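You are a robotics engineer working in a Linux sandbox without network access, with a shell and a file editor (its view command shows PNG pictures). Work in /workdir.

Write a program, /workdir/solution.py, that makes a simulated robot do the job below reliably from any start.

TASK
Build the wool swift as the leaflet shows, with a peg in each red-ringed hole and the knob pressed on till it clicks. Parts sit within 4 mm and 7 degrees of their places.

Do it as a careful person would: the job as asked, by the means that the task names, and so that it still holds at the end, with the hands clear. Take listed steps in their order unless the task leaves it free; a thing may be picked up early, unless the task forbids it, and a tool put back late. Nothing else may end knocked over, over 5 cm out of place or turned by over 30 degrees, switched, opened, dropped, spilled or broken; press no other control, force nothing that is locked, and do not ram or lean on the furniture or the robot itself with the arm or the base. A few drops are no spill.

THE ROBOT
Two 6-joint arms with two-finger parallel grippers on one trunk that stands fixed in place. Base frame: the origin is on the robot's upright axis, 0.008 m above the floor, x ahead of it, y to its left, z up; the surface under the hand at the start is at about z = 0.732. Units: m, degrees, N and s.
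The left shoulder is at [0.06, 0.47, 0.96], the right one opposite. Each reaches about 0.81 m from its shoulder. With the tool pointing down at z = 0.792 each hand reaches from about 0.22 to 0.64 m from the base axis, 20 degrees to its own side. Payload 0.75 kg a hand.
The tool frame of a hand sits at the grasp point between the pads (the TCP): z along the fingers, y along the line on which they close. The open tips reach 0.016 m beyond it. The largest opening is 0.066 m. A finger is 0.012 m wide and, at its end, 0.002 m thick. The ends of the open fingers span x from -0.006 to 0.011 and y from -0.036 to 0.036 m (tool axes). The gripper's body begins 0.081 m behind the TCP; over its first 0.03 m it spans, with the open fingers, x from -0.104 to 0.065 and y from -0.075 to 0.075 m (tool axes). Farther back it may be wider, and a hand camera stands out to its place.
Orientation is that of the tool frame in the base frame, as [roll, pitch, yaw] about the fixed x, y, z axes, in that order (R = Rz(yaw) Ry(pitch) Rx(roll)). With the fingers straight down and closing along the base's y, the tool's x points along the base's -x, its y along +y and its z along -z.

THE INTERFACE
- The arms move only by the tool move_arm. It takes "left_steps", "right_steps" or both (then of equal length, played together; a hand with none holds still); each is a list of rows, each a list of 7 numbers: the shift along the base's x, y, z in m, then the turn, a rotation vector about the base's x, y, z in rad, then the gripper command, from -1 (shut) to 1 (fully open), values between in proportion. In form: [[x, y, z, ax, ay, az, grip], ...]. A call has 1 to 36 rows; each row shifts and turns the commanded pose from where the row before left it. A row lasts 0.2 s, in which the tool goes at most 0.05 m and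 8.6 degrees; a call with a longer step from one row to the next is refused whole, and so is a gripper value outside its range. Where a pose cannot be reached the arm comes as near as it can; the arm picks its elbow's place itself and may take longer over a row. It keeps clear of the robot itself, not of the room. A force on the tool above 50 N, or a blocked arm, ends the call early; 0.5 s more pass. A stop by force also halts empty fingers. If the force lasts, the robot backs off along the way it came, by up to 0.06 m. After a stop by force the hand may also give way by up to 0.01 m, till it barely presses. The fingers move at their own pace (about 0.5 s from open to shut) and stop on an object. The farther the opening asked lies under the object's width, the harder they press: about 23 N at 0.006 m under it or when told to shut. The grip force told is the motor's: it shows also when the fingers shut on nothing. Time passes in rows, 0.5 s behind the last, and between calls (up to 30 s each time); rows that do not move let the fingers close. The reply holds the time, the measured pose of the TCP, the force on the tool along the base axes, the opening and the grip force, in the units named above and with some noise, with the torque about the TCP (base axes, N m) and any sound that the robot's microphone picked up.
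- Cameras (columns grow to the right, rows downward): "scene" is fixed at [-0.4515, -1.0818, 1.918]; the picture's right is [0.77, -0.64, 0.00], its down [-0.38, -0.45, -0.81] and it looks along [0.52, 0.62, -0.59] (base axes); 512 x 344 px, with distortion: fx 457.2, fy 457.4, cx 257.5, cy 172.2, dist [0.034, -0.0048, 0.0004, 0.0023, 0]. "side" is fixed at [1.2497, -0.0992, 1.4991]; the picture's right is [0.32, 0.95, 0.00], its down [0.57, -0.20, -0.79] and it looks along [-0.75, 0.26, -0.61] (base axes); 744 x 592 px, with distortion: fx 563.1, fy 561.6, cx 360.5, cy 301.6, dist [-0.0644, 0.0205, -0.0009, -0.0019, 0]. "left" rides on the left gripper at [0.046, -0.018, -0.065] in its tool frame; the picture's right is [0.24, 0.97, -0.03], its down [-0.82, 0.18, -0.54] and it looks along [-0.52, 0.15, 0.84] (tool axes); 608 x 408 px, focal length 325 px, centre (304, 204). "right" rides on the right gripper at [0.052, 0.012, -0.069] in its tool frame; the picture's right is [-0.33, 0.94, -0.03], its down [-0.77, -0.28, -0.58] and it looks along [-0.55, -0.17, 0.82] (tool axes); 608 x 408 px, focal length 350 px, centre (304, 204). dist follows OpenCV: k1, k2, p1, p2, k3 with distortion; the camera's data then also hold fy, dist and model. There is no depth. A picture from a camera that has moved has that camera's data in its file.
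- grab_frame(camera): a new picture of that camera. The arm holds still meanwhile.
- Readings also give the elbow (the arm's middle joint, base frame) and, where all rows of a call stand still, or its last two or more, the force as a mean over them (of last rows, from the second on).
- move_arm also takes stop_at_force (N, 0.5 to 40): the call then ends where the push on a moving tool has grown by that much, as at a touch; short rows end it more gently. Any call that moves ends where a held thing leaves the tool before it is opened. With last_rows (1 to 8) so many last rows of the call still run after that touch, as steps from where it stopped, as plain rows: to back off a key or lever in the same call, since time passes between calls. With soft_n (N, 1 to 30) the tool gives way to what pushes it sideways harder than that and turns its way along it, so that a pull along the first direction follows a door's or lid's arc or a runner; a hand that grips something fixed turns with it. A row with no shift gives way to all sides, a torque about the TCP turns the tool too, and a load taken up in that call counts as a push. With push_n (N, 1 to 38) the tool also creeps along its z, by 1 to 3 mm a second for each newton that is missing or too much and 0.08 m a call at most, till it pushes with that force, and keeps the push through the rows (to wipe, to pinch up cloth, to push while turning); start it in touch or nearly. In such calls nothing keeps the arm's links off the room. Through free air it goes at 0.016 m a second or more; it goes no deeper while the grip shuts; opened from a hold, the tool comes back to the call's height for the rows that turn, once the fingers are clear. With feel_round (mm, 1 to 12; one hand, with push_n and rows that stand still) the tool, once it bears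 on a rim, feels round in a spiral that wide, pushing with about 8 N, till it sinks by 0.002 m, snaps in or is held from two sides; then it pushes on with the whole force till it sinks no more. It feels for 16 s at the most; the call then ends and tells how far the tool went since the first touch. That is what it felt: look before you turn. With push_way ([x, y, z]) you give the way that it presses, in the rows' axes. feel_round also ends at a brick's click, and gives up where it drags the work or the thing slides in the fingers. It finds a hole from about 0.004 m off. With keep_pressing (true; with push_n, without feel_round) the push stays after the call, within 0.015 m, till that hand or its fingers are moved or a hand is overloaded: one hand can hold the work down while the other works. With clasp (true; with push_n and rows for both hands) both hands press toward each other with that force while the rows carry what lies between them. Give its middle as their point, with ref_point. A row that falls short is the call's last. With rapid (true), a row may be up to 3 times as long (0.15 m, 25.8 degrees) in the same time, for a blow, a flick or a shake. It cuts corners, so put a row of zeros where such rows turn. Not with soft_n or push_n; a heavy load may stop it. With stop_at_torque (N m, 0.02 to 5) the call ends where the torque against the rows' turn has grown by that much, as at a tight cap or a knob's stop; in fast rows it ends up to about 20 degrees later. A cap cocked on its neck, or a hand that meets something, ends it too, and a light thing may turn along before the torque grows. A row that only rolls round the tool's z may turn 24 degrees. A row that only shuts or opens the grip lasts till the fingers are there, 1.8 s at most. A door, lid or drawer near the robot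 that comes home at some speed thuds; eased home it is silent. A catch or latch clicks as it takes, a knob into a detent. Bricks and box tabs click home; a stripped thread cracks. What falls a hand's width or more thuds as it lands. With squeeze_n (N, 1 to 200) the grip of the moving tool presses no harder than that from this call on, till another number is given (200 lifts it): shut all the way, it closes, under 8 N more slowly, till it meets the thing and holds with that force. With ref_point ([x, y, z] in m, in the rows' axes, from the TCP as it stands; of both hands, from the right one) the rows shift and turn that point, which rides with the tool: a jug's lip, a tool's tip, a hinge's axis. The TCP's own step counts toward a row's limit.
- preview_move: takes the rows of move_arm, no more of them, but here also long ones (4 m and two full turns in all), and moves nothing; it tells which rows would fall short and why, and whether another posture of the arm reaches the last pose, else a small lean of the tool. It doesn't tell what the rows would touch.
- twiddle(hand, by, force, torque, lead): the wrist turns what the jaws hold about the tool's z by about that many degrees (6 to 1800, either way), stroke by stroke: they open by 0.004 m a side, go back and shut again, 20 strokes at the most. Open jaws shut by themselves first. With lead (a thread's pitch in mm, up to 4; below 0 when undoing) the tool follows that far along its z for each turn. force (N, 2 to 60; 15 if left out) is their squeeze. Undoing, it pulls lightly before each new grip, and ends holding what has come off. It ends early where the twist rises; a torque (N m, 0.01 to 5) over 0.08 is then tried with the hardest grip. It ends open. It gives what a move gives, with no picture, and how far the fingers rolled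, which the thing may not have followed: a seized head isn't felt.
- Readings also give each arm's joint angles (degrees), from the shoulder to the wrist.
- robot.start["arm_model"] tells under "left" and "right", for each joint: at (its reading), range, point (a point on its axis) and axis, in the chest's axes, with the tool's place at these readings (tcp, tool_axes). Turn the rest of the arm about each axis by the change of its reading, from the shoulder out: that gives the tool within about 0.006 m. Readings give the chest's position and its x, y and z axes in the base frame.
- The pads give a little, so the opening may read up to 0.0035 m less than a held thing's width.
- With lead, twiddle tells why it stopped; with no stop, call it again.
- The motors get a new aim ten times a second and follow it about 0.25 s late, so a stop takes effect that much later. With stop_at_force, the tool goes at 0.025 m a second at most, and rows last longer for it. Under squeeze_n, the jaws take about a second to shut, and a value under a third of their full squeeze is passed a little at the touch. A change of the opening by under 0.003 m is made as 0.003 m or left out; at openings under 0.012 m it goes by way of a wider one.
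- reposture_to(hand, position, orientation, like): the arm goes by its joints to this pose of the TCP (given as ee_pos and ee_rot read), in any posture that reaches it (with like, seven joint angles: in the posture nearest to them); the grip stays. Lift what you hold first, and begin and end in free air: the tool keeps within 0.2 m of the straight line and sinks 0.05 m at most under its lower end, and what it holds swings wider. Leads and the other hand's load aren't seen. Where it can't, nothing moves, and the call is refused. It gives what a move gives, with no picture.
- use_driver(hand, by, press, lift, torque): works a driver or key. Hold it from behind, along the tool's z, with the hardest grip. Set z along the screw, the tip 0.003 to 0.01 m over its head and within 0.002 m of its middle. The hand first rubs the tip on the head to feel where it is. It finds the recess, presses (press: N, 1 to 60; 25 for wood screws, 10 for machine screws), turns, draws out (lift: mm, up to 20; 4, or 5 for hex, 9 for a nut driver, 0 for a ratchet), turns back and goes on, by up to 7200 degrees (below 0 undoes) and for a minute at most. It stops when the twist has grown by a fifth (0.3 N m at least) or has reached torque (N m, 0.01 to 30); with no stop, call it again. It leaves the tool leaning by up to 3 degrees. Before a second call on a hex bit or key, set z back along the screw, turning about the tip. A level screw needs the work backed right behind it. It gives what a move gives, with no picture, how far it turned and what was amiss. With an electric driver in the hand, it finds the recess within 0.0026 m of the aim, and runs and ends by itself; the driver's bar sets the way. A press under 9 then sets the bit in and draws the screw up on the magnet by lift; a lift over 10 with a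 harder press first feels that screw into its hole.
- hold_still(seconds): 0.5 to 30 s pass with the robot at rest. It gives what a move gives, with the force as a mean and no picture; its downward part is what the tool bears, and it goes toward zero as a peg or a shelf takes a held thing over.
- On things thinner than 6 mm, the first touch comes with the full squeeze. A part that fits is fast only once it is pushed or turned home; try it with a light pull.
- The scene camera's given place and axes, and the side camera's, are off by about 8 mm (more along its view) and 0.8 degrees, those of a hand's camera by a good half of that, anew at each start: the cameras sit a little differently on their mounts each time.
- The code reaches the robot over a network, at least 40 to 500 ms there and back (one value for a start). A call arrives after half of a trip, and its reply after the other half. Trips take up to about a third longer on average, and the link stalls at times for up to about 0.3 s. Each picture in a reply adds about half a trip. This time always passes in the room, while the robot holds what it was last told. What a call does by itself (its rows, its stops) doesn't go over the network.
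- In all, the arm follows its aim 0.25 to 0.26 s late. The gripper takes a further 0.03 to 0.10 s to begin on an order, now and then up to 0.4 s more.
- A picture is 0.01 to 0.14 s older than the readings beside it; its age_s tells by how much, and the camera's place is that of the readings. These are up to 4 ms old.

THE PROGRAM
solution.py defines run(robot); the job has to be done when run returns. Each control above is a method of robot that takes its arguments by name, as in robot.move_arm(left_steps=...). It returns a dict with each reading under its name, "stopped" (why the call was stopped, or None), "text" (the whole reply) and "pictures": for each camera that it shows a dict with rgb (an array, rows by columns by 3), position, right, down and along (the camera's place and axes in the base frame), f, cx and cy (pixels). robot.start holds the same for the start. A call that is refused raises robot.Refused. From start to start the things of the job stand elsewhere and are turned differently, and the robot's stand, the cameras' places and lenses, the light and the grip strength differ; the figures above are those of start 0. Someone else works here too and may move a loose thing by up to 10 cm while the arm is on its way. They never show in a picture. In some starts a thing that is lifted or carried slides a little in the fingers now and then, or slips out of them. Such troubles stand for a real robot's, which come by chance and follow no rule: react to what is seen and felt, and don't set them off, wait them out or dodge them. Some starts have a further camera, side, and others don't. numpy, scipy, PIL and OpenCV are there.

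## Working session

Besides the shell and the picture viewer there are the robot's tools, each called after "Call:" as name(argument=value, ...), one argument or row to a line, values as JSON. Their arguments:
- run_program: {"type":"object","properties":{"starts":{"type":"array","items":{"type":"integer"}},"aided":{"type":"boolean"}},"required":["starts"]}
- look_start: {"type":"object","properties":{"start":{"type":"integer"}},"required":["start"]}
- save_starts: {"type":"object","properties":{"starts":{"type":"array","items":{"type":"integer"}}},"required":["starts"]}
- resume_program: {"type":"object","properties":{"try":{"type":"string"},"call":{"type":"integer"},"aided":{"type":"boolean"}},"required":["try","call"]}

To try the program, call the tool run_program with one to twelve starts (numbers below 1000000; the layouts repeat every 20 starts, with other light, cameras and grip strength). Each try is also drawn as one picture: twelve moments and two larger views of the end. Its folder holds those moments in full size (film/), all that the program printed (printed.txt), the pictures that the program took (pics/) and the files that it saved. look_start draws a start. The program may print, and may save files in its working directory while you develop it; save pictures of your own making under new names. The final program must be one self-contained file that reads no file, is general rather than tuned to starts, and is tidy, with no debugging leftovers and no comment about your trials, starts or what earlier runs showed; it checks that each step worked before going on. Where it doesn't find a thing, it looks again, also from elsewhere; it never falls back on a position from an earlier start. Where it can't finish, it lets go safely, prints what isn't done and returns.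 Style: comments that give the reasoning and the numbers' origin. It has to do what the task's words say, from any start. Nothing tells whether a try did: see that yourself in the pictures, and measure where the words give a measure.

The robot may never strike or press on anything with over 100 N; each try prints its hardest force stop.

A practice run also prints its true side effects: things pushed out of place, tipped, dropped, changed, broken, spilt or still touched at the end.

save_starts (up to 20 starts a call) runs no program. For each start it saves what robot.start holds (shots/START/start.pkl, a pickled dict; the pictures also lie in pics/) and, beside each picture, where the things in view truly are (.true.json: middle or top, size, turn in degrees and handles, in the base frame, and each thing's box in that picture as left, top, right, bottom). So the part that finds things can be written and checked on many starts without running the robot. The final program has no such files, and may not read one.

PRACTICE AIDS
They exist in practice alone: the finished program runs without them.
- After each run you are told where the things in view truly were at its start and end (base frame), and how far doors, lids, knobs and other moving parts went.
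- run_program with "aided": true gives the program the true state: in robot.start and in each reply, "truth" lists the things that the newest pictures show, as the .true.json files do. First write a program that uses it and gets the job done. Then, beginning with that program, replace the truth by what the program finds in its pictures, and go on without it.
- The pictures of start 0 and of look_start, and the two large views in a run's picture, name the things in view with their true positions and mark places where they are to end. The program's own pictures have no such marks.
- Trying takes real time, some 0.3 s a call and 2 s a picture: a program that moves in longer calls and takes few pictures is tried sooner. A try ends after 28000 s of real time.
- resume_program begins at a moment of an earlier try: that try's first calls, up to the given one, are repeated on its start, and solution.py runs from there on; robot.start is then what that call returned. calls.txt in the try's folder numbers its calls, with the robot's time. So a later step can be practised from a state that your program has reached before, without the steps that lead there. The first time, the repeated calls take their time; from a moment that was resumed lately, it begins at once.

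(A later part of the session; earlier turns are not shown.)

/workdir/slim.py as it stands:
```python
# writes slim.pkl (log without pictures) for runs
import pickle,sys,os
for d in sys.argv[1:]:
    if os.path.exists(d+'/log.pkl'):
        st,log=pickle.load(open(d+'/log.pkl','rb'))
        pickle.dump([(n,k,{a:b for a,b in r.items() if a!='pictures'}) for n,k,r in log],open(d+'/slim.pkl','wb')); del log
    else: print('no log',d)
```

```bash
cd /workdir && cat src/20_arm.py
```

```text
# ---------------------------------------------------------------- the arms

# Link lengths as robot.start["arm_model"] gives them; its third joint is a dummy.
JOINTS = [0, 1, 3, 4, 5, 6]
UPPER_ARM = np.array([0.05955, 0.0, 0.3])
FOREARM = 0.3
WRIST_TO_TCP = 0.1997
# The part of the joints' ranges that keeps off a straight elbow and a straight wrist, and the part that is easy.
USABLE = np.array([[-120, -70, 28, -130, 10, -172], [120, 70, 168, 130, 122, 172]]) * DEG
EASY = np.array([[-80, -30, 70, -40, 35, -90], [80, 52, 140, 40, 100, 90]]) * DEG
FINGERS_DOWN = np.diag([-1.0, 1.0, -1.0])
STIFFNESS = np.array([100, 230, 340, 75, 100, 10])   # of the joints in N m a radian, measured by pressing
FULL_OPENING, FULL_SQUEEZE = 0.066, 200
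MAX_ROWS = 36


def eased(rows, gentleness):
    """The shares of a way that are done after each of at least so many rows, starting and ending slowly."""
    share = np.linspace(0, 1, int(np.ceil(rows - 0.01)) + 1)[1:]
    return share - gentleness * np.sin(2 * np.pi * share) / (2 * np.pi)


class Arm:
    """One arm: its kinematics, its calibration, and moves that make up for sag and friction."""

    def __init__(self, robot, name):
        self.robot, self.name = robot, name
        self.side = 1 if name == "left" else -1
        self.shoulder = np.array([0.06, 0.47 * self.side, 0.96])
        self.other = None                # the other arm
        self.trim = np.zeros(6)          # what the command needs beyond the model of sag and friction
        self.heading = np.zeros(6)       # which way each joint was last driven
        self.opening, self.squeeze = FULL_OPENING, FULL_SQUEEZE
        self.held = None                 # the part in the fingers,
        self.hold = None                 # and its pose in the tool frame
        self.clicks = 0                  # how many were heard while this arm moved
        self.cast = np.ones(3)           # by how much its camera overdoes red, green and blue
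        self.read(robot.start)
        self.mount = inverse(self.read_pose) @ told_camera_pose(robot.start["pictures"][name])
        self.set_errors(np.zeros(17))
        self.aim = self.joints.copy()
        self.command = self.forward(self.joints + self.lead(self.joints))

    def set_errors(self, errors):
        """Takes on a calibration: six joint zeros, the camera's twist on its mount, the base's shift and tilt."""
        self.errors, self.zero_error = errors, errors[:6]
        self.camera = moved(self.mount, errors[6:12])
        self.base = moved(pose(self.shoulder), np.r_[errors[12:], 0]) @ pose(-self.shoulder)

    def read(self, reply):
        self.reply = reply
        axes = Rotation.from_euler("xyz", reply[self.name + "_ee_rot"], degrees=True).as_matrix()
        self.read_pose = pose(reply[self.name + "_ee_pos"], axes)
        # The pose is read ten times finer than the joint angles.
        joints = self.solve(self.read_pose)
        self.joints = np.array(reply[self.name + "_joint angles"])[JOINTS] * DEG if joints is None else joints
        self.gap = reply[self.name + "_finger_gap"]

    def links(self, joints):
        """Elbow, wrist and tool pose for these joint angles. The left arm's rolling joints are mirrored."""
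        swing, shoulder, elbow, roll, pitch, spin = joints
        upper = rot_z(-self.side * swing) @ rot_y(shoulder)
        fore = upper @ rot_y(elbow)
        axes = fore @ rot_z(-self.side * roll) @ rot_y(pitch) @ rot_z(-self.side * spin)
        elbow_at = self.shoulder + upper @ UPPER_ARM
        wrist_at = elbow_at + fore[:, 2] * FOREARM
        return elbow_at, wrist_at, pose(wrist_at + axes[:, 2] * WRIST_TO_TCP, axes)

    def forward(self, joints):
        return self.links(joints)[2]

    def solve(self, tool):
        """Joint angles for a tool pose (elbow up, wrist bent down), or None if it is out of reach."""
        wrist = tool[:3, 3] - tool[:3, 2] * WRIST_TO_TCP - self.shoulder
        distance, upper = norm(wrist), norm(UPPER_ARM)
        if not 0.1 < distance < upper + FOREARM:
            return None
        crank = np.arctan2(UPPER_ARM[0], UPPER_ARM[2])
        bend = np.arccos((distance ** 2 - upper ** 2 - FOREARM ** 2) / (2 * upper * FOREARM))
        shoulder = (np.arctan2(norm(wrist[:2]), wrist[2]) - crank
                    - np.arctan2(FOREARM * np.sin(bend), upper + FOREARM * np.cos(bend)))
        swing = bearing(wrist)
        rest = (rot_z(swing) @ rot_y(shoulder + bend + crank)).T @ tool[:3, :3]
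        roll, spin = np.arctan2(rest[1, 2], rest[0, 2]), np.arctan2(rest[2, 1], -rest[2, 0])
        return np.array([-self.side * swing, shoulder, bend + crank, -self.side * roll, tilt_of(rest),
                         -self.side * spin])

    def tool_at(self, joints):
        """The true pose of the tool when the joints read these angles."""
        return self.base @ self.forward(joints + self.zero_error)

    @property
    def tool(self):
        return self.tool_at(self.joints)

    def joints_for(self, tool):
        """What the joints read with the tool at a true pose, or None if that is beyond their usable ranges."""
        joints = self.solve(inverse(self.base) @ tool)
        if joints is None:
            return None
        joints -= self.zero_error
        return joints if np.all((joints > USABLE[0]) & (joints < USABLE[1])) else None

    def reach(self, tool):
        joints = self.joints_for(tool)
        if joints is None:
            raise Unreachable(f"the {self.name} arm cannot reach there")
        return joints

    def strain(self, tool):
        """How awkward a tool pose is: 0 if easy, infinite if it leaves a joint no room for corrections."""
        joints = self.joints_for(tool)
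        if joints is None:
            return np.inf
        excess = np.maximum(((joints - EASY) / (USABLE - EASY)).max(0), 0)
        return excess @ excess if excess.max() < 0.85 else np.inf

    def bodies(self, joints, opening):
        """Both fingers, the hand and the forearm."""
        elbow, wrist, tool = self.links(joints + self.zero_error)
        tool = self.base @ tool
        finger = pose([0, opening / 2, 0])
        forearm = rot_z(bearing(wrist - self.shoulder)) @ rot_y(joints[1] + joints[2])
        return [(FINGER, tool @ finger), (FINGER, tool @ np.diag([1, -1, 1, 1]) @ finger), (HAND, tool),
                (FOREARM_SHAPE, pose(elbow, forearm))]

    def laden(self, joints):
        """The arm's bodies with what it holds."""
        load = [(self.held.shape, self.tool_at(joints) @ self.hold)] if self.held else []
        return self.bodies(joints, max(self.gap, self.opening)) + load

    def lead(self, joints):
        """How far the command has to lie beyond the joint angles that the arm is to come to rest at.

        Measured on this robot: gravity pulls shoulder, elbow and wrist below their command. Friction leaves the
        heavy joints a dead band on either side, which at the shoulder grows with the reach (2.3 degrees at 0.55 m).
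        """
        reach = norm(self.forward(joints)[:2, 3] - self.shoulder[:2])
        band = np.clip(3.0 * (reach - 0.22), 0.2, 1.1)
        sag = np.array([0, 0.2 - band, -0.42, 0, -0.35, 0])
        return (sag + self.heading * np.array([0.08, band, 0.15, 0, 0, 0.1])) * DEG

    def row_to(self, joints, wind_up=0.0):
        """The rows that take the command to where the joints read these angles, and by the wind-up beyond."""
        step = joints - self.aim
        self.heading = np.clip(self.heading + step / (0.12 * DEG), -1, 1)
        self.aim = joints
        target = self.forward(joints + self.lead(joints) + self.trim + wind_up)
        twist = np.r_[target[:3, 3] - self.command[:3, 3], rotvec(target[:3, :3] @ self.command[:3, :3].T)]
        self.command = target
        count = int(max(norm(twist[:3]) / 0.048, norm(twist[3:]) / (8.3 * DEG))) + 1
        return [twist / count] * count

    def play(self, rows):
        grip = 2 * self.opening / FULL_OPENING - 1
        for first in range(0, len(rows), MAX_ROWS):
            steps = [[*map(float, row), float(grip)] for row in rows[first:first + MAX_ROWS]]
            self.read(self.robot.move_arm(**{self.name + "_steps": steps}, squeeze_n=self.squeeze))
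            self.clicks += any(sound in str(self.reply.get("heard")) for sound in ("click", "snap"))
            if self.reply["stopped"] or "out of reach" in self.reply["text"]:
                self.restart()
                raise Setback(f"the {self.name} arm did not get there: {self.reply['stopped'] or 'out of reach'}")

    def restart(self):
        """After a stop the robot goes on from where the arm stands."""
        self.aim, self.command = self.joints.copy(), self.read_pose.copy()
        self.trim, self.heading = np.zeros(6), np.zeros(6)

    def follow(self, *ways):
        """Goes along ways of joint angles, one set to a row. The arm lags by a row, so it waits at the corners."""
        rows = []
        for way in filter(len, ways):
            rows += [row for joints in way for row in self.row_to(joints)] + [np.zeros(6)]
        self.play(rows)

    def move(self, *ways):
        """Follows longer ways through free air, and learns how the robot's command drifts from the one kept here."""
        self.trim = np.zeros(6)
        self.follow(*ways)
        aimed = self.forward(self.aim)
        self.command = moved(self.command, 0.3 * twist_between(aimed, self.read_pose))
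        trace("   move miss", (self.read_pose - aimed)[:3, 3] / MM)

    def line(self, start, end, step=0.02):
        """The straight way between two true tool poses, slow near its ends, or None if it leaves the reach."""
        twist = twist_between(start, end)
        shares = eased(max(norm(twist[:3]) / step, norm(twist[3:]) / (6 * DEG)), 0.7)
        way = [self.joints_for(moved(start, twist * share)) for share in shares]
        return None if any(joints is None for joints in way) else way

    def swing(self, start, end, step=0.035):
        """The way between two sets of joint angles when all joints turn evenly."""
        tools = [self.forward(joints) for joints in np.linspace(start, end, 7)]
        twists = np.array([twist_between(a, b) for a, b in zip(tools, tools[1:])])
        shares = eased(6 * max(norm(twists[:, :3]).max() / step, norm(twists[:, 3:]).max() / (6.5 * DEG)), 0.25)
        return [start + (end - start) * share for share in shares]

    def glide(self, goal, step=0.012):
        way = self.line(self.tool_at(self.aim), goal, step)
        if way is None:
            raise Unreachable(f"the {self.name} arm cannot reach there")
        self.follow(way)

    def miss(self, goal, point):
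        """From where a point of the tool frame is to where it would be with the tool at the goal."""
        return apply(goal, point) - apply(self.tool, point)

    def response(self, joints, point, fine):
        """How the joints shift a point of the tool frame and turn the tool, and what they do best for a wanted twist.

        After any move the light joints come to rest some 0.2 degrees off by chance, so not all six coordinates
        can be met. What counts is the point's place in plan; its height and the tool's turn count less.
        A fine move does without the shoulder, which is the jerkiest.
        """
        here = self.tool_at(joints)
        slope = np.array([np.r_[apply(tool, point) - apply(here, point), rotvec(tool[:3, :3] @ here[:3, :3].T)]
                          for tool in map(self.tool_at, joints + 1e-4 * np.eye(6))]).T / 1e-4
        slope[:, 1] *= not fine
        weighted = slope.T / np.array([0.3 * MM, 0.3 * MM, 0.6 * MM, 0.8 * DEG, 0.8 * DEG, 0.8 * DEG]) ** 2
        return slope, np.linalg.solve(weighted @ slope + np.eye(6) / DEG ** 2, weighted)

    def fine_way(self, goal, point):
        """The tool's pose by a point's height, as fine moves lower it to a goal; it pitches by some degrees."""
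        joints = self.reach(goal)
        slope, cure = self.response(joints, point, fine=True)
        pitching, pivot = slope[3:] @ cure[:, 2], apply(goal, point)
        return lambda height: pose(pivot + height * UP, rot(height * pitching)) @ shifted(goal, -pivot)

    def nudge(self, goal, point, push=0, fine=False):
        """One correcting move that brings a point of the tool frame to where the goal pose has it.

        For a push (N) straight down, each joint is wound up by its share of it: merely aiming lower would drag
        the work outward, since the joints are unequally stiff.
        """
        slope, cure = self.response(self.joints, point, fine)
        self.heading[1] *= not fine   # slackens the shoulder's command, so that it does not creep
        # What the last move left undone is partly chance and partly a lasting error: learn a third of it, but not
        # the height that the work holds the tool at, nor that which a sticking joint will soon make up for.
        undone = np.clip(self.aim - self.joints, -DEG, DEG)
        self.trim += (undone - cure[:, 2] * (slope[2] @ undone) if push or fine else undone) / 3
        self.trim = np.clip(self.trim, -1.5 * DEG, 1.5 * DEG)   # or a blocked hand would press ever harder
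        self.aim = self.joints.copy()
        twist = np.r_[self.miss(goal, point), rotvec(goal[:3, :3] @ self.tool[:3, :3].T)]
        self.play(self.row_to(self.joints + cure @ twist, -push * slope[2] / STIFFNESS))

    def settle(self, goal, point, within, height_within=1.5 * MM, tries=10):
        """Nudges the tool till the point is at its place."""
        for _ in range(tries):
            miss = self.miss(goal, point)
            if norm(miss[:2]) < within and abs(miss[2]) < height_within:
                break
            self.nudge(goal, point)

    def creep(self, goal, point):
        """Moves a point of the tool frame up or down by fine steps, till it has just passed its height at the goal."""
        start = -self.miss(goal, point)[2]
        for height in start - np.sign(start) * 0.8 * MM * np.arange(1, 20):
            self.nudge(shifted(goal, height * UP), point, fine=True)
            trace("   rest" if start > 0 else "   rise", -self.miss(goal, point) / MM)
            if self.miss(goal, point)[2] * start > 0:
                break

    def sink(self, way, point, top, bottom, pushes):
        """Lowers the tool in short steps along a way, which gives its pose by a height; returns the last height.

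        It is lined up over the top, where it may first touch. It ends at the bottom, at a click, or when each of
        the pushes (N) in turn has failed to get it on.
        """
        def height():
            return -self.miss(way(0), point)[2]

        self.glide(way(top + 6 * MM))
        self.settle(way(top + 3.5 * MM), point, 0.7 * MM)
        trim, clicks, stalls = self.trim.copy(), self.clicks, 0
        for _ in range(50):
            before = height()
            if before < bottom or stalls == len(pushes) or self.clicks > clicks:
                break
            push = pushes[stalls]
            self.nudge(way(before if push else max(before - 3 * MM, bottom - 1.5 * MM)), point, push)
            trace("   sink", push, height() / MM, self.miss(way(height()), point)[:2] / MM, self.reply[self.name + "_contact_force"])
            stalls = stalls + 1 if before - height() < (1.5 if push else 0.6) * MM else 0
            if not stalls and height() > bottom + 3 * MM:
                self.settle(way(height()), point, 1.3 * MM, tries=2)
        self.trim = trim
        return height()

    def set_opening(self, opening, squeeze=FULL_SQUEEZE):
        """Moves the fingers alone; they may take 0.5 s to begin and as long again to get there.

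        The arm was seen to sag meanwhile if its rows are all zero, so they sway by less than its friction.
        """
        self.opening, self.squeeze = float(np.clip(opening, 0, FULL_OPENING)), squeeze
        self.play([np.r_[sway * MM * UP, 0, 0, 0] for sway in (0.2, 0.2, -0.2, -0.2)])

    def grips(self, part, grip):
        """Whether the shut fingers stand as far apart as the part is wide; the pads give by up to 3.5 mm."""
        return -4.5 * MM < self.gap - part.span(grip) < 3 * MM

    def still_holds(self):
        return self.grips(self.held, inverse(self.hold))
```

```bash
cd /workdir && cat src/60_bench.py
```

```text
# ---------------------------------------------------------------- the bench: what is where, and getting about

# Poses for the first look round, varied so that every joint's error shows. The TCP's x, its y to the arm's own
# side, its height over the table, then the lean outward, the lean sideways and the spin in degrees.
SURVEY = [(0.33, 0.30, 0.30, -20, 0, 0), (0.24, 0.33, 0.22, -15, 10, 60), (0.42, 0.35, 0.26, -25, -10, 80),
          (0.50, 0.33, 0.22, -15, 0, 10), (0.52, 0.28, 0.26, 5, 10, -70), (0.40, 0.24, 0.20, -15, -12, -50),
          (0.27, 0.16, 0.24, -15, 0, 30), (0.42, 0.12, 0.27, 0, 12, 70), (0.33, 0.03, 0.22, -5, 0, 10),
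          (0.38, -0.03, 0.17, 25, 0, 45), (0.44, 0.02, 0.19, 25, -10, -40), (0.46, 0.06, 0.18, 20, 5, 110),
          (0.36, 0.02, 0.17, 10, 10, -85), (0.45, 0.05, 0.18, 30, 0, 0)]
REST = (0.32, 0.38, 0.24, -5, 0, 0)
# Where parts may lie, from the board's middle: up to the table's near edge and its ends, and a little beyond the board.
WORK_AREA = box((-0.19, -0.58, 0), (0.29, 0.58, 0))
TABLE_HEIGHT = 0.75   # roughly, as described; the felt's own height comes from the calibration
FINGER_TINT = (1.06, 1, 0.85)   # the grey fingers in the room's warm light, as a camera without a cast shows them
ROOM = 0.02           # kept from all things on the way: the arm was found to stray by 4 mm, and 16 at the most
PATIENCE = 10         # tries for each part
# Supports from which a fit is worth a closer look, is believed, and is beyond doubt; wrong ones get about 0.1.
FAINT, SEEN, PLAIN = 0.15, 0.22, 0.36


def leaning(arm, place, lean, side_lean, spin):
    """The axes of a tool at a place that leans outward and sideways, and is spun, by so many degrees."""
    axes = rot_z(bearing(place - arm.shoulder)) @ rot_y(-lean * DEG) @ rot_x(arm.side * side_lean * DEG)
    return axes @ rot_z(arm.side * spin * DEG) @ FINGERS_DOWN


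def survey_pose(arm, x, y, height, *angles):
    place = np.array([x, y * arm.side, TABLE_HEIGHT + height])
    return pose(place, leaning(arm, place, *angles))


def cheapest(options, *further_costs):
    """The cheapest of (cost, option) pairs. Further costs are slow, so they are asked only where they can matter."""
    least, best = np.inf, None
    for cost, option in sorted(options, key=lambda pair: pair[0]):
        for further_cost in further_costs:
            cost += further_cost(option) if cost < least else 0
        if cost < least:
            least, best = cost, option
    return least, best


def spreads(shift, rise, roll, turn):
    """What a Fit lets a resting part do, from mm and degrees."""
    return [shift * MM, shift * MM, rise * MM, roll * DEG, min(roll, turn) * DEG, turn * DEG, 0]


class Bench:
    """The robot's knowledge of the board and the parts, and its ways of looking and moving among them."""

    def __init__(self, robot):
        self.arms = left, right = Arm(robot, "left"), Arm(robot, "right")
        left.other, right.other = right, left
        self.parts = []
        self.level = TABLE_HEIGHT                # of the felt
        self.board, self.scale = None, 1.0
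        self.ground, self.fixtures, self.clutter = [], [(PLATFORM, np.eye(4))], []

    # ---- moving

    def bodies(self, without=None):
        """All that stands on the ground."""
        absent = [without] + [arm.held for arm in self.arms]
        return self.fixtures + [part.body for part in self.parts if part.pose is not None and part not in absent]

    def route(self, arm, goal, other_joints):
        """The ways that take the tool to a pose: straight out into free air, across, and straight in; or None."""
        obstacles, other_arm = self.bodies() + self.ground, arm.other.laden(other_joints)

        def room(joints):
            """From the things, and from the other arm, which strays too."""
            points = skin_of(arm.laden(joints))
            return np.array([clearance(points, obstacles, 2 * ROOM), clearance(points, other_arm, 2 * ROOM) - 0.01])

        def exits(start):
            tool, cramped = arm.tool_at(start), room(start)
            if cramped.min() > ROOM:
                yield 0, [start]
            home = unit(survey_pose(arm, *REST)[:3, 3] - tool[:3, 3])
            for toll, direction in ((1, UP), (1.3, -tool[:3, 2]), (1.5, unit(UP + home)), (1.7, home)):
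                for distance in (0.02, 0.04, 0.07, 0.11, 0.17):
                    way = arm.line(tool, shifted(tool, distance * direction))
                    rooms = np.array([room(joints) for joints in way[-4:]] if way else [-np.inf])
                    if np.any(rooms < np.minimum(cramped - 2 * MM, ROOM)):
                        break
                    if rooms[-1].min() > ROOM:
                        yield toll * distance, [start, *way]

        def blocked(ends):
            across = arm.swing(ends[0][-1], ends[1][-1], 0.02)
            return 0 if all(room(joints).min() > 0.9 * ROOM for joints in across[2::4] + across) else np.inf

        end = arm.reach(goal)
        if room(end)[1] < ROOM:
            return None
        ends = [arm.aim], [end]
        if room(arm.aim).min() < ROOM or blocked(ends):
            pairs = itertools.product(exits(arm.aim), exits(end))
            _, ends = cheapest([(a + b, (out, back)) for (a, out), (b, back) in pairs], blocked)
        return ends and (ends[0][1:], arm.swing(ends[0][-1], ends[1][-1]), ends[1][-2::-1])

    def travel(self, arm, goal, has_priority=True):
        """Takes the tool to a pose. If need be, the other arm is parked first, and then this one on its way."""
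        ways = self.route(arm, goal, arm.other.joints)
        for each in (arm.other, arm):
            if ways is None and has_priority:
                self.park(each, has_priority=False)
                ways = self.route(arm, goal, arm.other.joints)
        if ways is None:
            raise Unreachable(f"the {arm.name} arm has no free way")
        arm.move(*ways)

    def park(self, arm, has_priority=True):
        rest = survey_pose(arm, *REST)
        if norm(arm.miss(rest, PAD)) > 0.04:
            self.travel(arm, rest, has_priority)

    # ---- looking

    def look(self, points, earlier=(), arms=None, distance=0.16, keep_off=()):
        """A new view of some points, from another side than the earlier views and with little in the way."""
        centre = points.mean(0)
        points = points[::len(points) // 60 + 1]
        sights = [unit(centre - view.eye) for view in earlier]
        options = []
        for arm in arms or [arm for arm in self.arms if not arm.held]:
            camera, radial = arm.camera, bearing(centre - arm.shoulder)
            for turn, lean, side_lean in itertools.product(range(-90, 91, 30), range(-20, 56, 15), range(-40, 41, 20)):
                axes = rot_z(radial + turn * DEG) @ rot_y(-lean * DEG) @ rot_x(side_lean * DEG) @ FINGERS_DOWN
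                # The fingers fill the picture's lower corners, so aim with its middle or its upper half.
                for row, farther in itertools.product((-0.35, -0.05), (1, 1.25, 1.6)):
                    sight = axes @ camera[:3, :3] @ unit(np.array([0, row, 1]))
                    tool = pose(centre - sight * distance * farther - axes @ camera[:3, 3], axes)
                    sameness = sum(np.exp((sight @ other - 1) / 0.2) for other in sights)
                    options.append((arm.strain(tool) + 3 * sameness + 2 * farther + (sight[2] + 0.7) ** 2 * 4
                                    + norm(arm.miss(tool, PAD)), (arm, tool)))

        def hindrance(option):
            arm, tool = option
            own = arm.bodies(arm.joints_for(tool), FULL_OPENING)
            busy = arm.other.bodies(arm.other.joints, arm.other.gap) if arm.other.held else []
            load = arm.other.laden(arm.other.joints) if busy else []
            skin = skin_of(own)
            if clearance(skin, self.bodies() + self.ground + self.clutter + load + list(keep_off), 0.033) < 0.033:
                return np.inf
            eye = tool @ arm.camera
            local = apply(inverse(eye), points)
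            outside = np.any(abs(local[:, :2]) > local[:, 2:] * [0.8, 0.55], 1)
            return 4 * np.mean(outside | hidden_by(own[:2] + busy + self.fixtures[:1], points, eye[:3, 3], 2 * MM))

        def cut_off(option):
            other = option[0].other
            stance = other.joints if other.held else other.reach(survey_pose(other, *REST))
            return np.inf if self.route(*option, stance) is None else 0

        _, choice = cheapest(sorted(options, key=lambda pair: pair[0])[:500], hindrance, cut_off)
        if choice is None:
            raise Unreachable("there is no place to look from")
        arm, tool = choice
        self.travel(arm, tool)
        if arm.opening < FULL_OPENING:
            arm.set_opening(FULL_OPENING)
        return View(arm)

    def look_at(self, part, earlier=(), arms=None):
        distance = 0.14 + 0.25 * norm(part.shape.high - part.shape.low)
        return self.look(apply(part.pose, part.shape.skin), earlier, arms, distance)

    def fit(self, part, guess, views, spread):
        heading = guess[:3, 0] if tilt_of(guess) < 45 * DEG or isinstance(part, Bar) else guess[:3, 2]
        pivot = pose(apply(guess, part.shape.middle), rot_z(bearing(heading)))
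        loads = [arm.laden(arm.joints)[-1] for arm in self.arms if arm.held]
        return Fit(part.shape, guess, pivot, spread, views, self.bodies(part) + loads)

    def refit(self, part, views, spread=spreads(4, 2, 3, 3), guesses=(), enough=SEEN):
        """Corrects a part's pose by these views; tells whether they show it near its supposed pose or a guess."""
        fit = best_of(self.fit(part, guess, views, spread) for guess in guesses or [part.pose])
        trace("refit", part.name, "support", fit.support, "moved", (apply(fit.pose, part.shape.middle) - part.middle) / MM, "tilt", tilt_of(fit.pose) / DEG, "doubt", fit.doubt(part.shape.middle) / MM, show=(views, part.shape, fit.pose))
        seen = fit.support > enough * part.contrast
        if seen:
            part.pose, part.doubt = fit.pose, fit.doubt
        return seen

    def colour_of(self, shape, frame, views, others):
        """The colour of what the views show at a shape's upper half."""
        points = apply(frame, shape.middle + 0.7 * (shape.skin - shape.middle))
        points = points[points[:, 2] >= np.percentile(points[:, 2], 65)]
        seen = [(view, points[view.shows(points, others)]) for view in views]
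        colours = [sample(view.colours, view.project(spots)[None])[0] for view, spots in seen if len(spots)]
        return np.median(np.concatenate(colours), 0) if colours else np.zeros(3)

    # ---- finding

    def sightings(self, part, search, levels, count, askew):
        """The fits of a part where a search suggests it at these levels, either upright or askew."""
        searches = [search]
        if part.holders:   # a search of its own round them, where bolder edges elsewhere do not crowd it out
            searches.append(Search(search.views, np.concatenate([apply(at, 0.08 * spokes(8)) for at in part.holders])))
        rankings = [ranking for each, level in itertools.product(searches, levels)
                    for ranking in part.candidates(each, level, askew)]
        for ranking in rankings + ([] if askew else [part.holders]):
            possible = (guess for guess in ranking if self.is_vacant(part, guess, 0.3) and self.is_borne(part, guess))
            for guess in itertools.islice(possible, count):
                fit = self.fit(part, guess, search.views, spreads(3, 3, 6, 2 if isinstance(part, Bar) else 6))
                trace("   candidate", part.name, guess[:3, 3].round(3), "support", fit.support, "tilt", tilt_of(fit.pose) / DEG, self.colour_of(part.shape, fit.pose, search.views, self.bodies()), self.is_likely(part, fit)) if fit.support > 0.15 else 0
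                if fit.support > FAINT * part.contrast and self.is_likely(part, fit):
                    yield fit

    def find(self, parts, search):
        """Gives poses to as many of some like parts as a search shows on the felt or on the table."""
        fits = []
        for askew, enough in ((False, PLAIN), (True, SEEN)):
            fits += self.sightings(parts[-1], search, [self.level, self.table], len(parts) + 5, askew)
            for part in parts:
                part.pose = None
            for part in parts:
                best = best_of(fit for fit in fits if self.is_vacant(part, fit.pose, 0.12))
                if best and best.support > enough * part.contrast:
                    part.pose = best.pose
                    trace("found", part.name, part.middle.round(3), "support", best.support, "tilt", tilt_of(part.pose) / DEG)
            if parts[-1].pose is not None:
                return

    def is_vacant(self, part, frame, share):
        """Whether no more than a share of the part would be inside other parts at this pose."""
        points = apply(frame, part.shape.middle + 0.8 * (part.shape.skin - part.shape.middle))
        inside = [shape.contains(apply(inverse(at), points)) for shape, at in self.bodies(part)[len(self.fixtures):]]
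        return not inside or np.any(inside, 0).mean() <= share

    def is_borne(self, part, frame):
        """Whether something would be close under the part on all sides of its middle at this pose."""
        points, things = apply(frame, part.shape.skin), self.ground + self.bodies(part)
        sides = spokes(4) @ (points - apply(frame, part.shape.middle)).T > -8 * MM
        return all(clearance(points[side] - 5 * MM * UP, things, 3 * MM) < 3 * MM for side in sides)

    def is_likely(self, part, fit):
        """Whether a fit has the part's colour and is not sunk into the ground, another part or, lying, a holder."""
        solid = self.ground + (self.fixtures if tilt_of(fit.pose) > 45 * DEG else [])
        return (clearance(apply(fit.pose, part.shape.skin), solid, MM) > -3.5 * MM
                and self.is_vacant(part, fit.pose, 0.2)
                and part.may_look(self.colour_of(part.shape, fit.pose, fit.views, self.bodies())))

    def recognise(self, part, views, enough=SEEN):
        """Adds two close views of where a part is thought to be; tells whether they show it."""
        try:
            views.append(self.look_at(part, views[-1:]))
            views.append(self.look_at(part, views[-1:], [views[-1].arm]))
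        except Unreachable:
            return False
        turning = 3 if isinstance(part, Bar) else 6
        return self.refit(part, views[-2:], spreads(4, 2, turning, turning), part.lookalikes(), enough)

    def locate(self, part):
        """Returns two close views of a part. If it is gone, it is sought round about there, then all over the table."""
        views, last = [], part.pose
        if last is not None and self.recognise(part, views):
            return views
        # It may lie on the table, on the felt, or on any bar.
        tops = [each.pose[2, 3] + each.height for each in self.parts if isinstance(each, Bar) and each.mounted]
        levels = [self.level, self.table, *np.unique(np.rint(np.array([self.level + 0.021, *tops]) / LAYER)) * LAYER]
        likely = part.holders[:1] if last is None else [last]
        rounds = [(PLAIN, [*frame[:2, 3], self.level] + 0.07 * spokes(5)) for frame in likely]
        for near, far, count in ((-0.09, 0.12, 7), (-0.04, 0.18, 8)):
            sweep = [[x, y, 0] for x, end in ((near, 0.46), (far, -0.46)) for y in np.linspace(-end, end, count)]
            rounds.append((SEEN, apply(self.board, sweep)))
        for enough, spots in rounds:
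            for spot in spots:
                with contextlib.suppress(Unreachable):
                    views.append(self.look(spot + 0.08 * spokes(12), views[-2:], distance=0.25))
            part.pose, search = None, Search(list(views), apply(self.board, WORK_AREA))
            fits = [fit for askew in (False, True) for fit in self.sightings(part, search, levels, 6, askew)]
            for _ in range(6):   # from afar a false find may look as good as the true one
                if fits:
                    part.pose = best_of(fits).pose
                    fits = [fit for fit in fits if norm((fit.pose - part.pose)[:3, 3]) > 8 * MM]
                    if self.recognise(part, views, enough) and self.is_vacant(part, part.pose, 0.2):
                        return views[-2:]
            part.pose = last
        part.tries += PATIENCE // 2   # it may well have left the table
        raise Setback(f"the {part.name} is nowhere to be seen")

    @property
    def table(self):
        return self.level - BOARD[2] * self.scale * MM

    def survey(self):
        """Looks round with both hands, calibrates them, finds the board, and returns the views."""
        def visit(arm, *where):
            arm.move(arm.swing(arm.aim, arm.solve(survey_pose(arm, *where))))

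        for arm in self.arms:
            visit(arm, *SURVEY[0])
        views = []
        for ahead in (0.0, 0.05):
            for arm in self.arms:
                for x, *rest in SURVEY:
                    visit(arm, x + ahead, *rest)
                    views.append(View(arm))
                visit(arm, *REST)
                arm.cast = np.median([view.finger_tint() for view in views[-len(SURVEY):]], 0) / FINGER_TINT
            self.level, doubt = calibrate(self.arms, views, TABLE_HEIGHT)
            trace("level", self.level, "doubt", doubt / MM)
            if doubt < 0.5 * MM:
                self.find_board(views)
                self.furnish()
                return views
        raise Setback("the arms could not be calibrated on the felt")

    def find_board(self, views):
        """The board's pose and the kit's scale: roughly from where the green ends, then by the edges."""
        def green_within(image, size):
            rows, columns = 2 * np.rint(size / 6).astype(int) + 1
            return cv2.boxFilter(image, -1, (columns, rows), normalize=False, borderType=cv2.BORDER_CONSTANT)

        grid = level_grid(*WORKSPACE, 3 * MM, self.level)
        green, seen = np.sum([[view.from_above(image, grid) * (norm(grid - view.eye) < 0.6)
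                               for image in (view.felt() * view.unscreened, view.unscreened)] for view in views], 0)
        share, middle = np.minimum(green / (seen + 1), 0.5), grid.mean((0, 1))
        options = []
        for turn in np.arange(-20, 21) * DEG:
            turned = (grid - middle) @ rot_z(turn).T + middle
            upright = sample(share, (turned - grid[0, 0])[..., 1::-1] / (3 * MM))
            for scale in np.arange(0.86, 1.1, 0.01):
                felt = (BOARD[:2] - 2 * BOARD_RIM) * scale
                inner, exact, outer = [green_within(upright, felt + border) for border in (-30, 0, 30)]
                score = (exact - inner) - (outer - exact)
                options.append((-score.max(), (pose(turned.reshape(-1, 3)[score.argmax()], rot_z(turn)), scale)))
        self.board, self.scale = cheapest(options)[1]
        for shifts in (np.arange(-4, 5) * 0.015, [0]):   # an arm of the swift may cover one end of the felt
            shape, guesses = board_shape(self.scale), [self.board @ pose([0, shift, 0]) for shift in shifts]
            fit = best_of(Fit(shape, guess, guess, [6 * MM, 8 * MM, 0, 0, 0, DEG, 0.015], views) for guess in guesses)
            trace("board", fit.pose[:3, 3], bearing(fit.pose[:3, 0]) / DEG, self.scale * fit.growth, "support", fit.support, fit.state)
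            self.board, self.scale = fit.pose, self.scale * fit.growth
        if fit.support < SEEN:
            raise Setback("the board is not to be seen")

    def furnish(self):
        """Sets up what the hands have to keep clear of round the board."""
        half, thickness = BOARD[:2] / 2, BOARD[2]
        slabs = [box((*-half, -thickness), (*half, 0)), box((-400, -900, -50), (900, 900, -thickness))]
        self.ground = [(Shape(slabs, scale=self.scale, spacing=500), self.board)]
        shelf = box((60, 595, -100), (900, 900, 900))   # it stands at the table's left end
        self.fixtures += [(board_shape(self.scale), self.board), (Shape([shelf], spacing=500), self.board)]
        # What lies beyond the board is not the kit's and is not looked into: looks keep well above it.
        beyond = box((half[0] + 30, -900, 0), (900, 900, 120))
        self.clutter = [(Shape([beyond], scale=self.scale, spacing=500), self.board)]
```

```bash
cd /workdir; cat mkrel.py; cat ed.py; ls runs | tail -30
```

```text
# mkrel.py "python body": writes a raw experiment as solution.py
import sys
open('solution.py','w').write('''import numpy as np
def run(robot):
    last=[]
    def show(tag,r,h='right'):
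        nonlocal last
        t=[(x['name'][-3:],*[round(c*1000) for c in x['centre']],x.get('tilt'),int(x.get('yaw',0))) for x in r.get('truth') or [] if any(m in x['name'] for m in ('peg','arm','knob'))]
        r={h+'_ee_pos':[],h+'_finger_gap':'',h+'_finger_force':'',**r}
        print(tag,*(np.array(r[h+'_ee_pos'])*1000).round(1),'gap',r[h+'_finger_gap'],r[h+'_finger_force'],r.get('heard') or '',' '.join(str(x).replace(' ','').replace("'",'') for x in t if x not in last)); last=t
    def op(mm,sq=200,sway=(.2,.2,-.2,-.2),h='right'):
        show(f'op{mm}/{sq}',robot.move_arm(**{h+'_steps':[[0,0,s/1000,0,0,0,2*mm/66-1] for s in sway]},squeeze_n=sq),h)
    def mv(d,mm=0,sq=4,n=1,h='right'):
        show(f'mv{d}',robot.move_arm(**{h+'_steps':[[*[x/1000/n for x in d],0,0,0,2*mm/66-1]]*n},squeeze_n=sq),h)
    def wait(s): show(f'wait{s}',robot.hold_still(seconds=s))
    def pic(h='right'): show('pic',robot.grab_frame(camera=h))
    pic('left')
    '''+sys.argv[1].replace('\n','\n    ')+'\n')
import glob
def sub(old,new,count=1):
    hits=[f for f in glob.glob('src/*.py') if old in open(f).read()]
    assert len(hits)==1,(hits,old)
    s=open(hits[0]).read(); assert count==0 or s.count(old)==count,(s.count(old),old)
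    open(hits[0],'w').write(s.replace(old,new))
def between(a,b,new):
    hits=[f for f in glob.glob('src/*.py') if a in open(f).read()]
    assert len(hits)==1,(hits,a)
    s=open(hits[0]).read(); assert s.count(a)==1,a; i=s.index(a); j=s.index(b,i+1) if b else len(s)
    open(hits[0],'w').write(s[:i]+new+s[j:])
026_start136
027_start140
027_start141
027_start142
027_start144
027_start146
027_start149
027_start152
027_start154
027_start155
027_start156
027_start158
027_start159
029_start181
029_start183
029_start184
029_start186
029_start187
029_start191
029_start194
029_start196
029_start197
029_start199
030_start191
031_start191
032_start191
033_start191
034_start191
035_start191
036_start191
```

```bash
cd /workdir && cat rs.py; cat tr.py; grep -h -e SETBACK runs/029_start{186,194,196,197}/trace.txt | cut -c1-150 | head -40
```

```text
# rs.builder(run,call): the Builder (current code) at a saved state, offline
import sol as S, pickle, types, numpy as np
def builder(run,call):
    exec(open(f'st_{run}_{call}.py').read(),S.__dict__); log=pickle.load(open(f'runs/{run}/slim.pkl','rb'))
    r=[r for _,_,r in log[:call] if 'left_ee_pos' in r][-1]
    return S.restore(types.SimpleNamespace(start=dict(r)))
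# tr.py run lo hi [names] [x]: readings and truth by call (x: truth only)
import pickle,numpy as np,sys,os
run,lo,hi=sys.argv[1],int(sys.argv[2]),int(sys.argv[3]); names=sys.argv[4].split(',') if len(sys.argv)>4 else ['peg']; moves=len(sys.argv)<6
if not os.path.exists(f'runs/{run}/slim.pkl'): os.system(f'python slim.py runs/{run}')
log=pickle.load(open(f'runs/{run}/slim.pkl','rb')); last=None
for i in range(lo,min(hi,len(log))):
    n,k,r=log[i]
    t=[(x['name'][-3:],*[round(c*1000) for c in x['centre']],x.get('tilt'),int(x.get('yaw',0))) for x in r.get('truth') or [] if any(m in x['name'] for m in names)]
    s=' '.join(str(x).replace(' ','').replace("'",'') for x in t if x not in (last or [])); last=t
    if n=='grab_frame' or not moves:
        if s: print(i,n[0],s)
    else:
        h='left' if 'left_steps' in k else 'right'; q=np.array(k[h+'_steps'])
        print(i,h[0],len(q),*(q[:,:3].sum(0)*1000).round(1),'g',round(q[-1,6],1),'->',*(np.array(r[h+'_ee_pos'])*1000).round(1),'F',*np.round(r[h+'_contact_force']).astype(int),'gap',r[h+'_finger_gap'],r[h+'_finger_force'],r.get('heard') or '',s)
[571] SETBACK the left arm has no free way
[640] SETBACK the left arm has no free way
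[829] SETBACK the left arm has no free way
[887] SETBACK the left arm has no free way
[1369] SETBACK the peg 4 is nowhere to be seen
[540] SETBACK the left arm has no free way
[606] SETBACK the left arm has no free way
[228] SETBACK the light arm has moved
[592] SETBACK the left arm has no free way
[790] SETBACK the left arm has no free way
[1105] SETBACK the peg 2 is nowhere to be seen
[1344] SETBACK the peg 2 is nowhere to be seen
[582] SETBACK the left arm has no free way
[638] SETBACK the left arm has no free way
```

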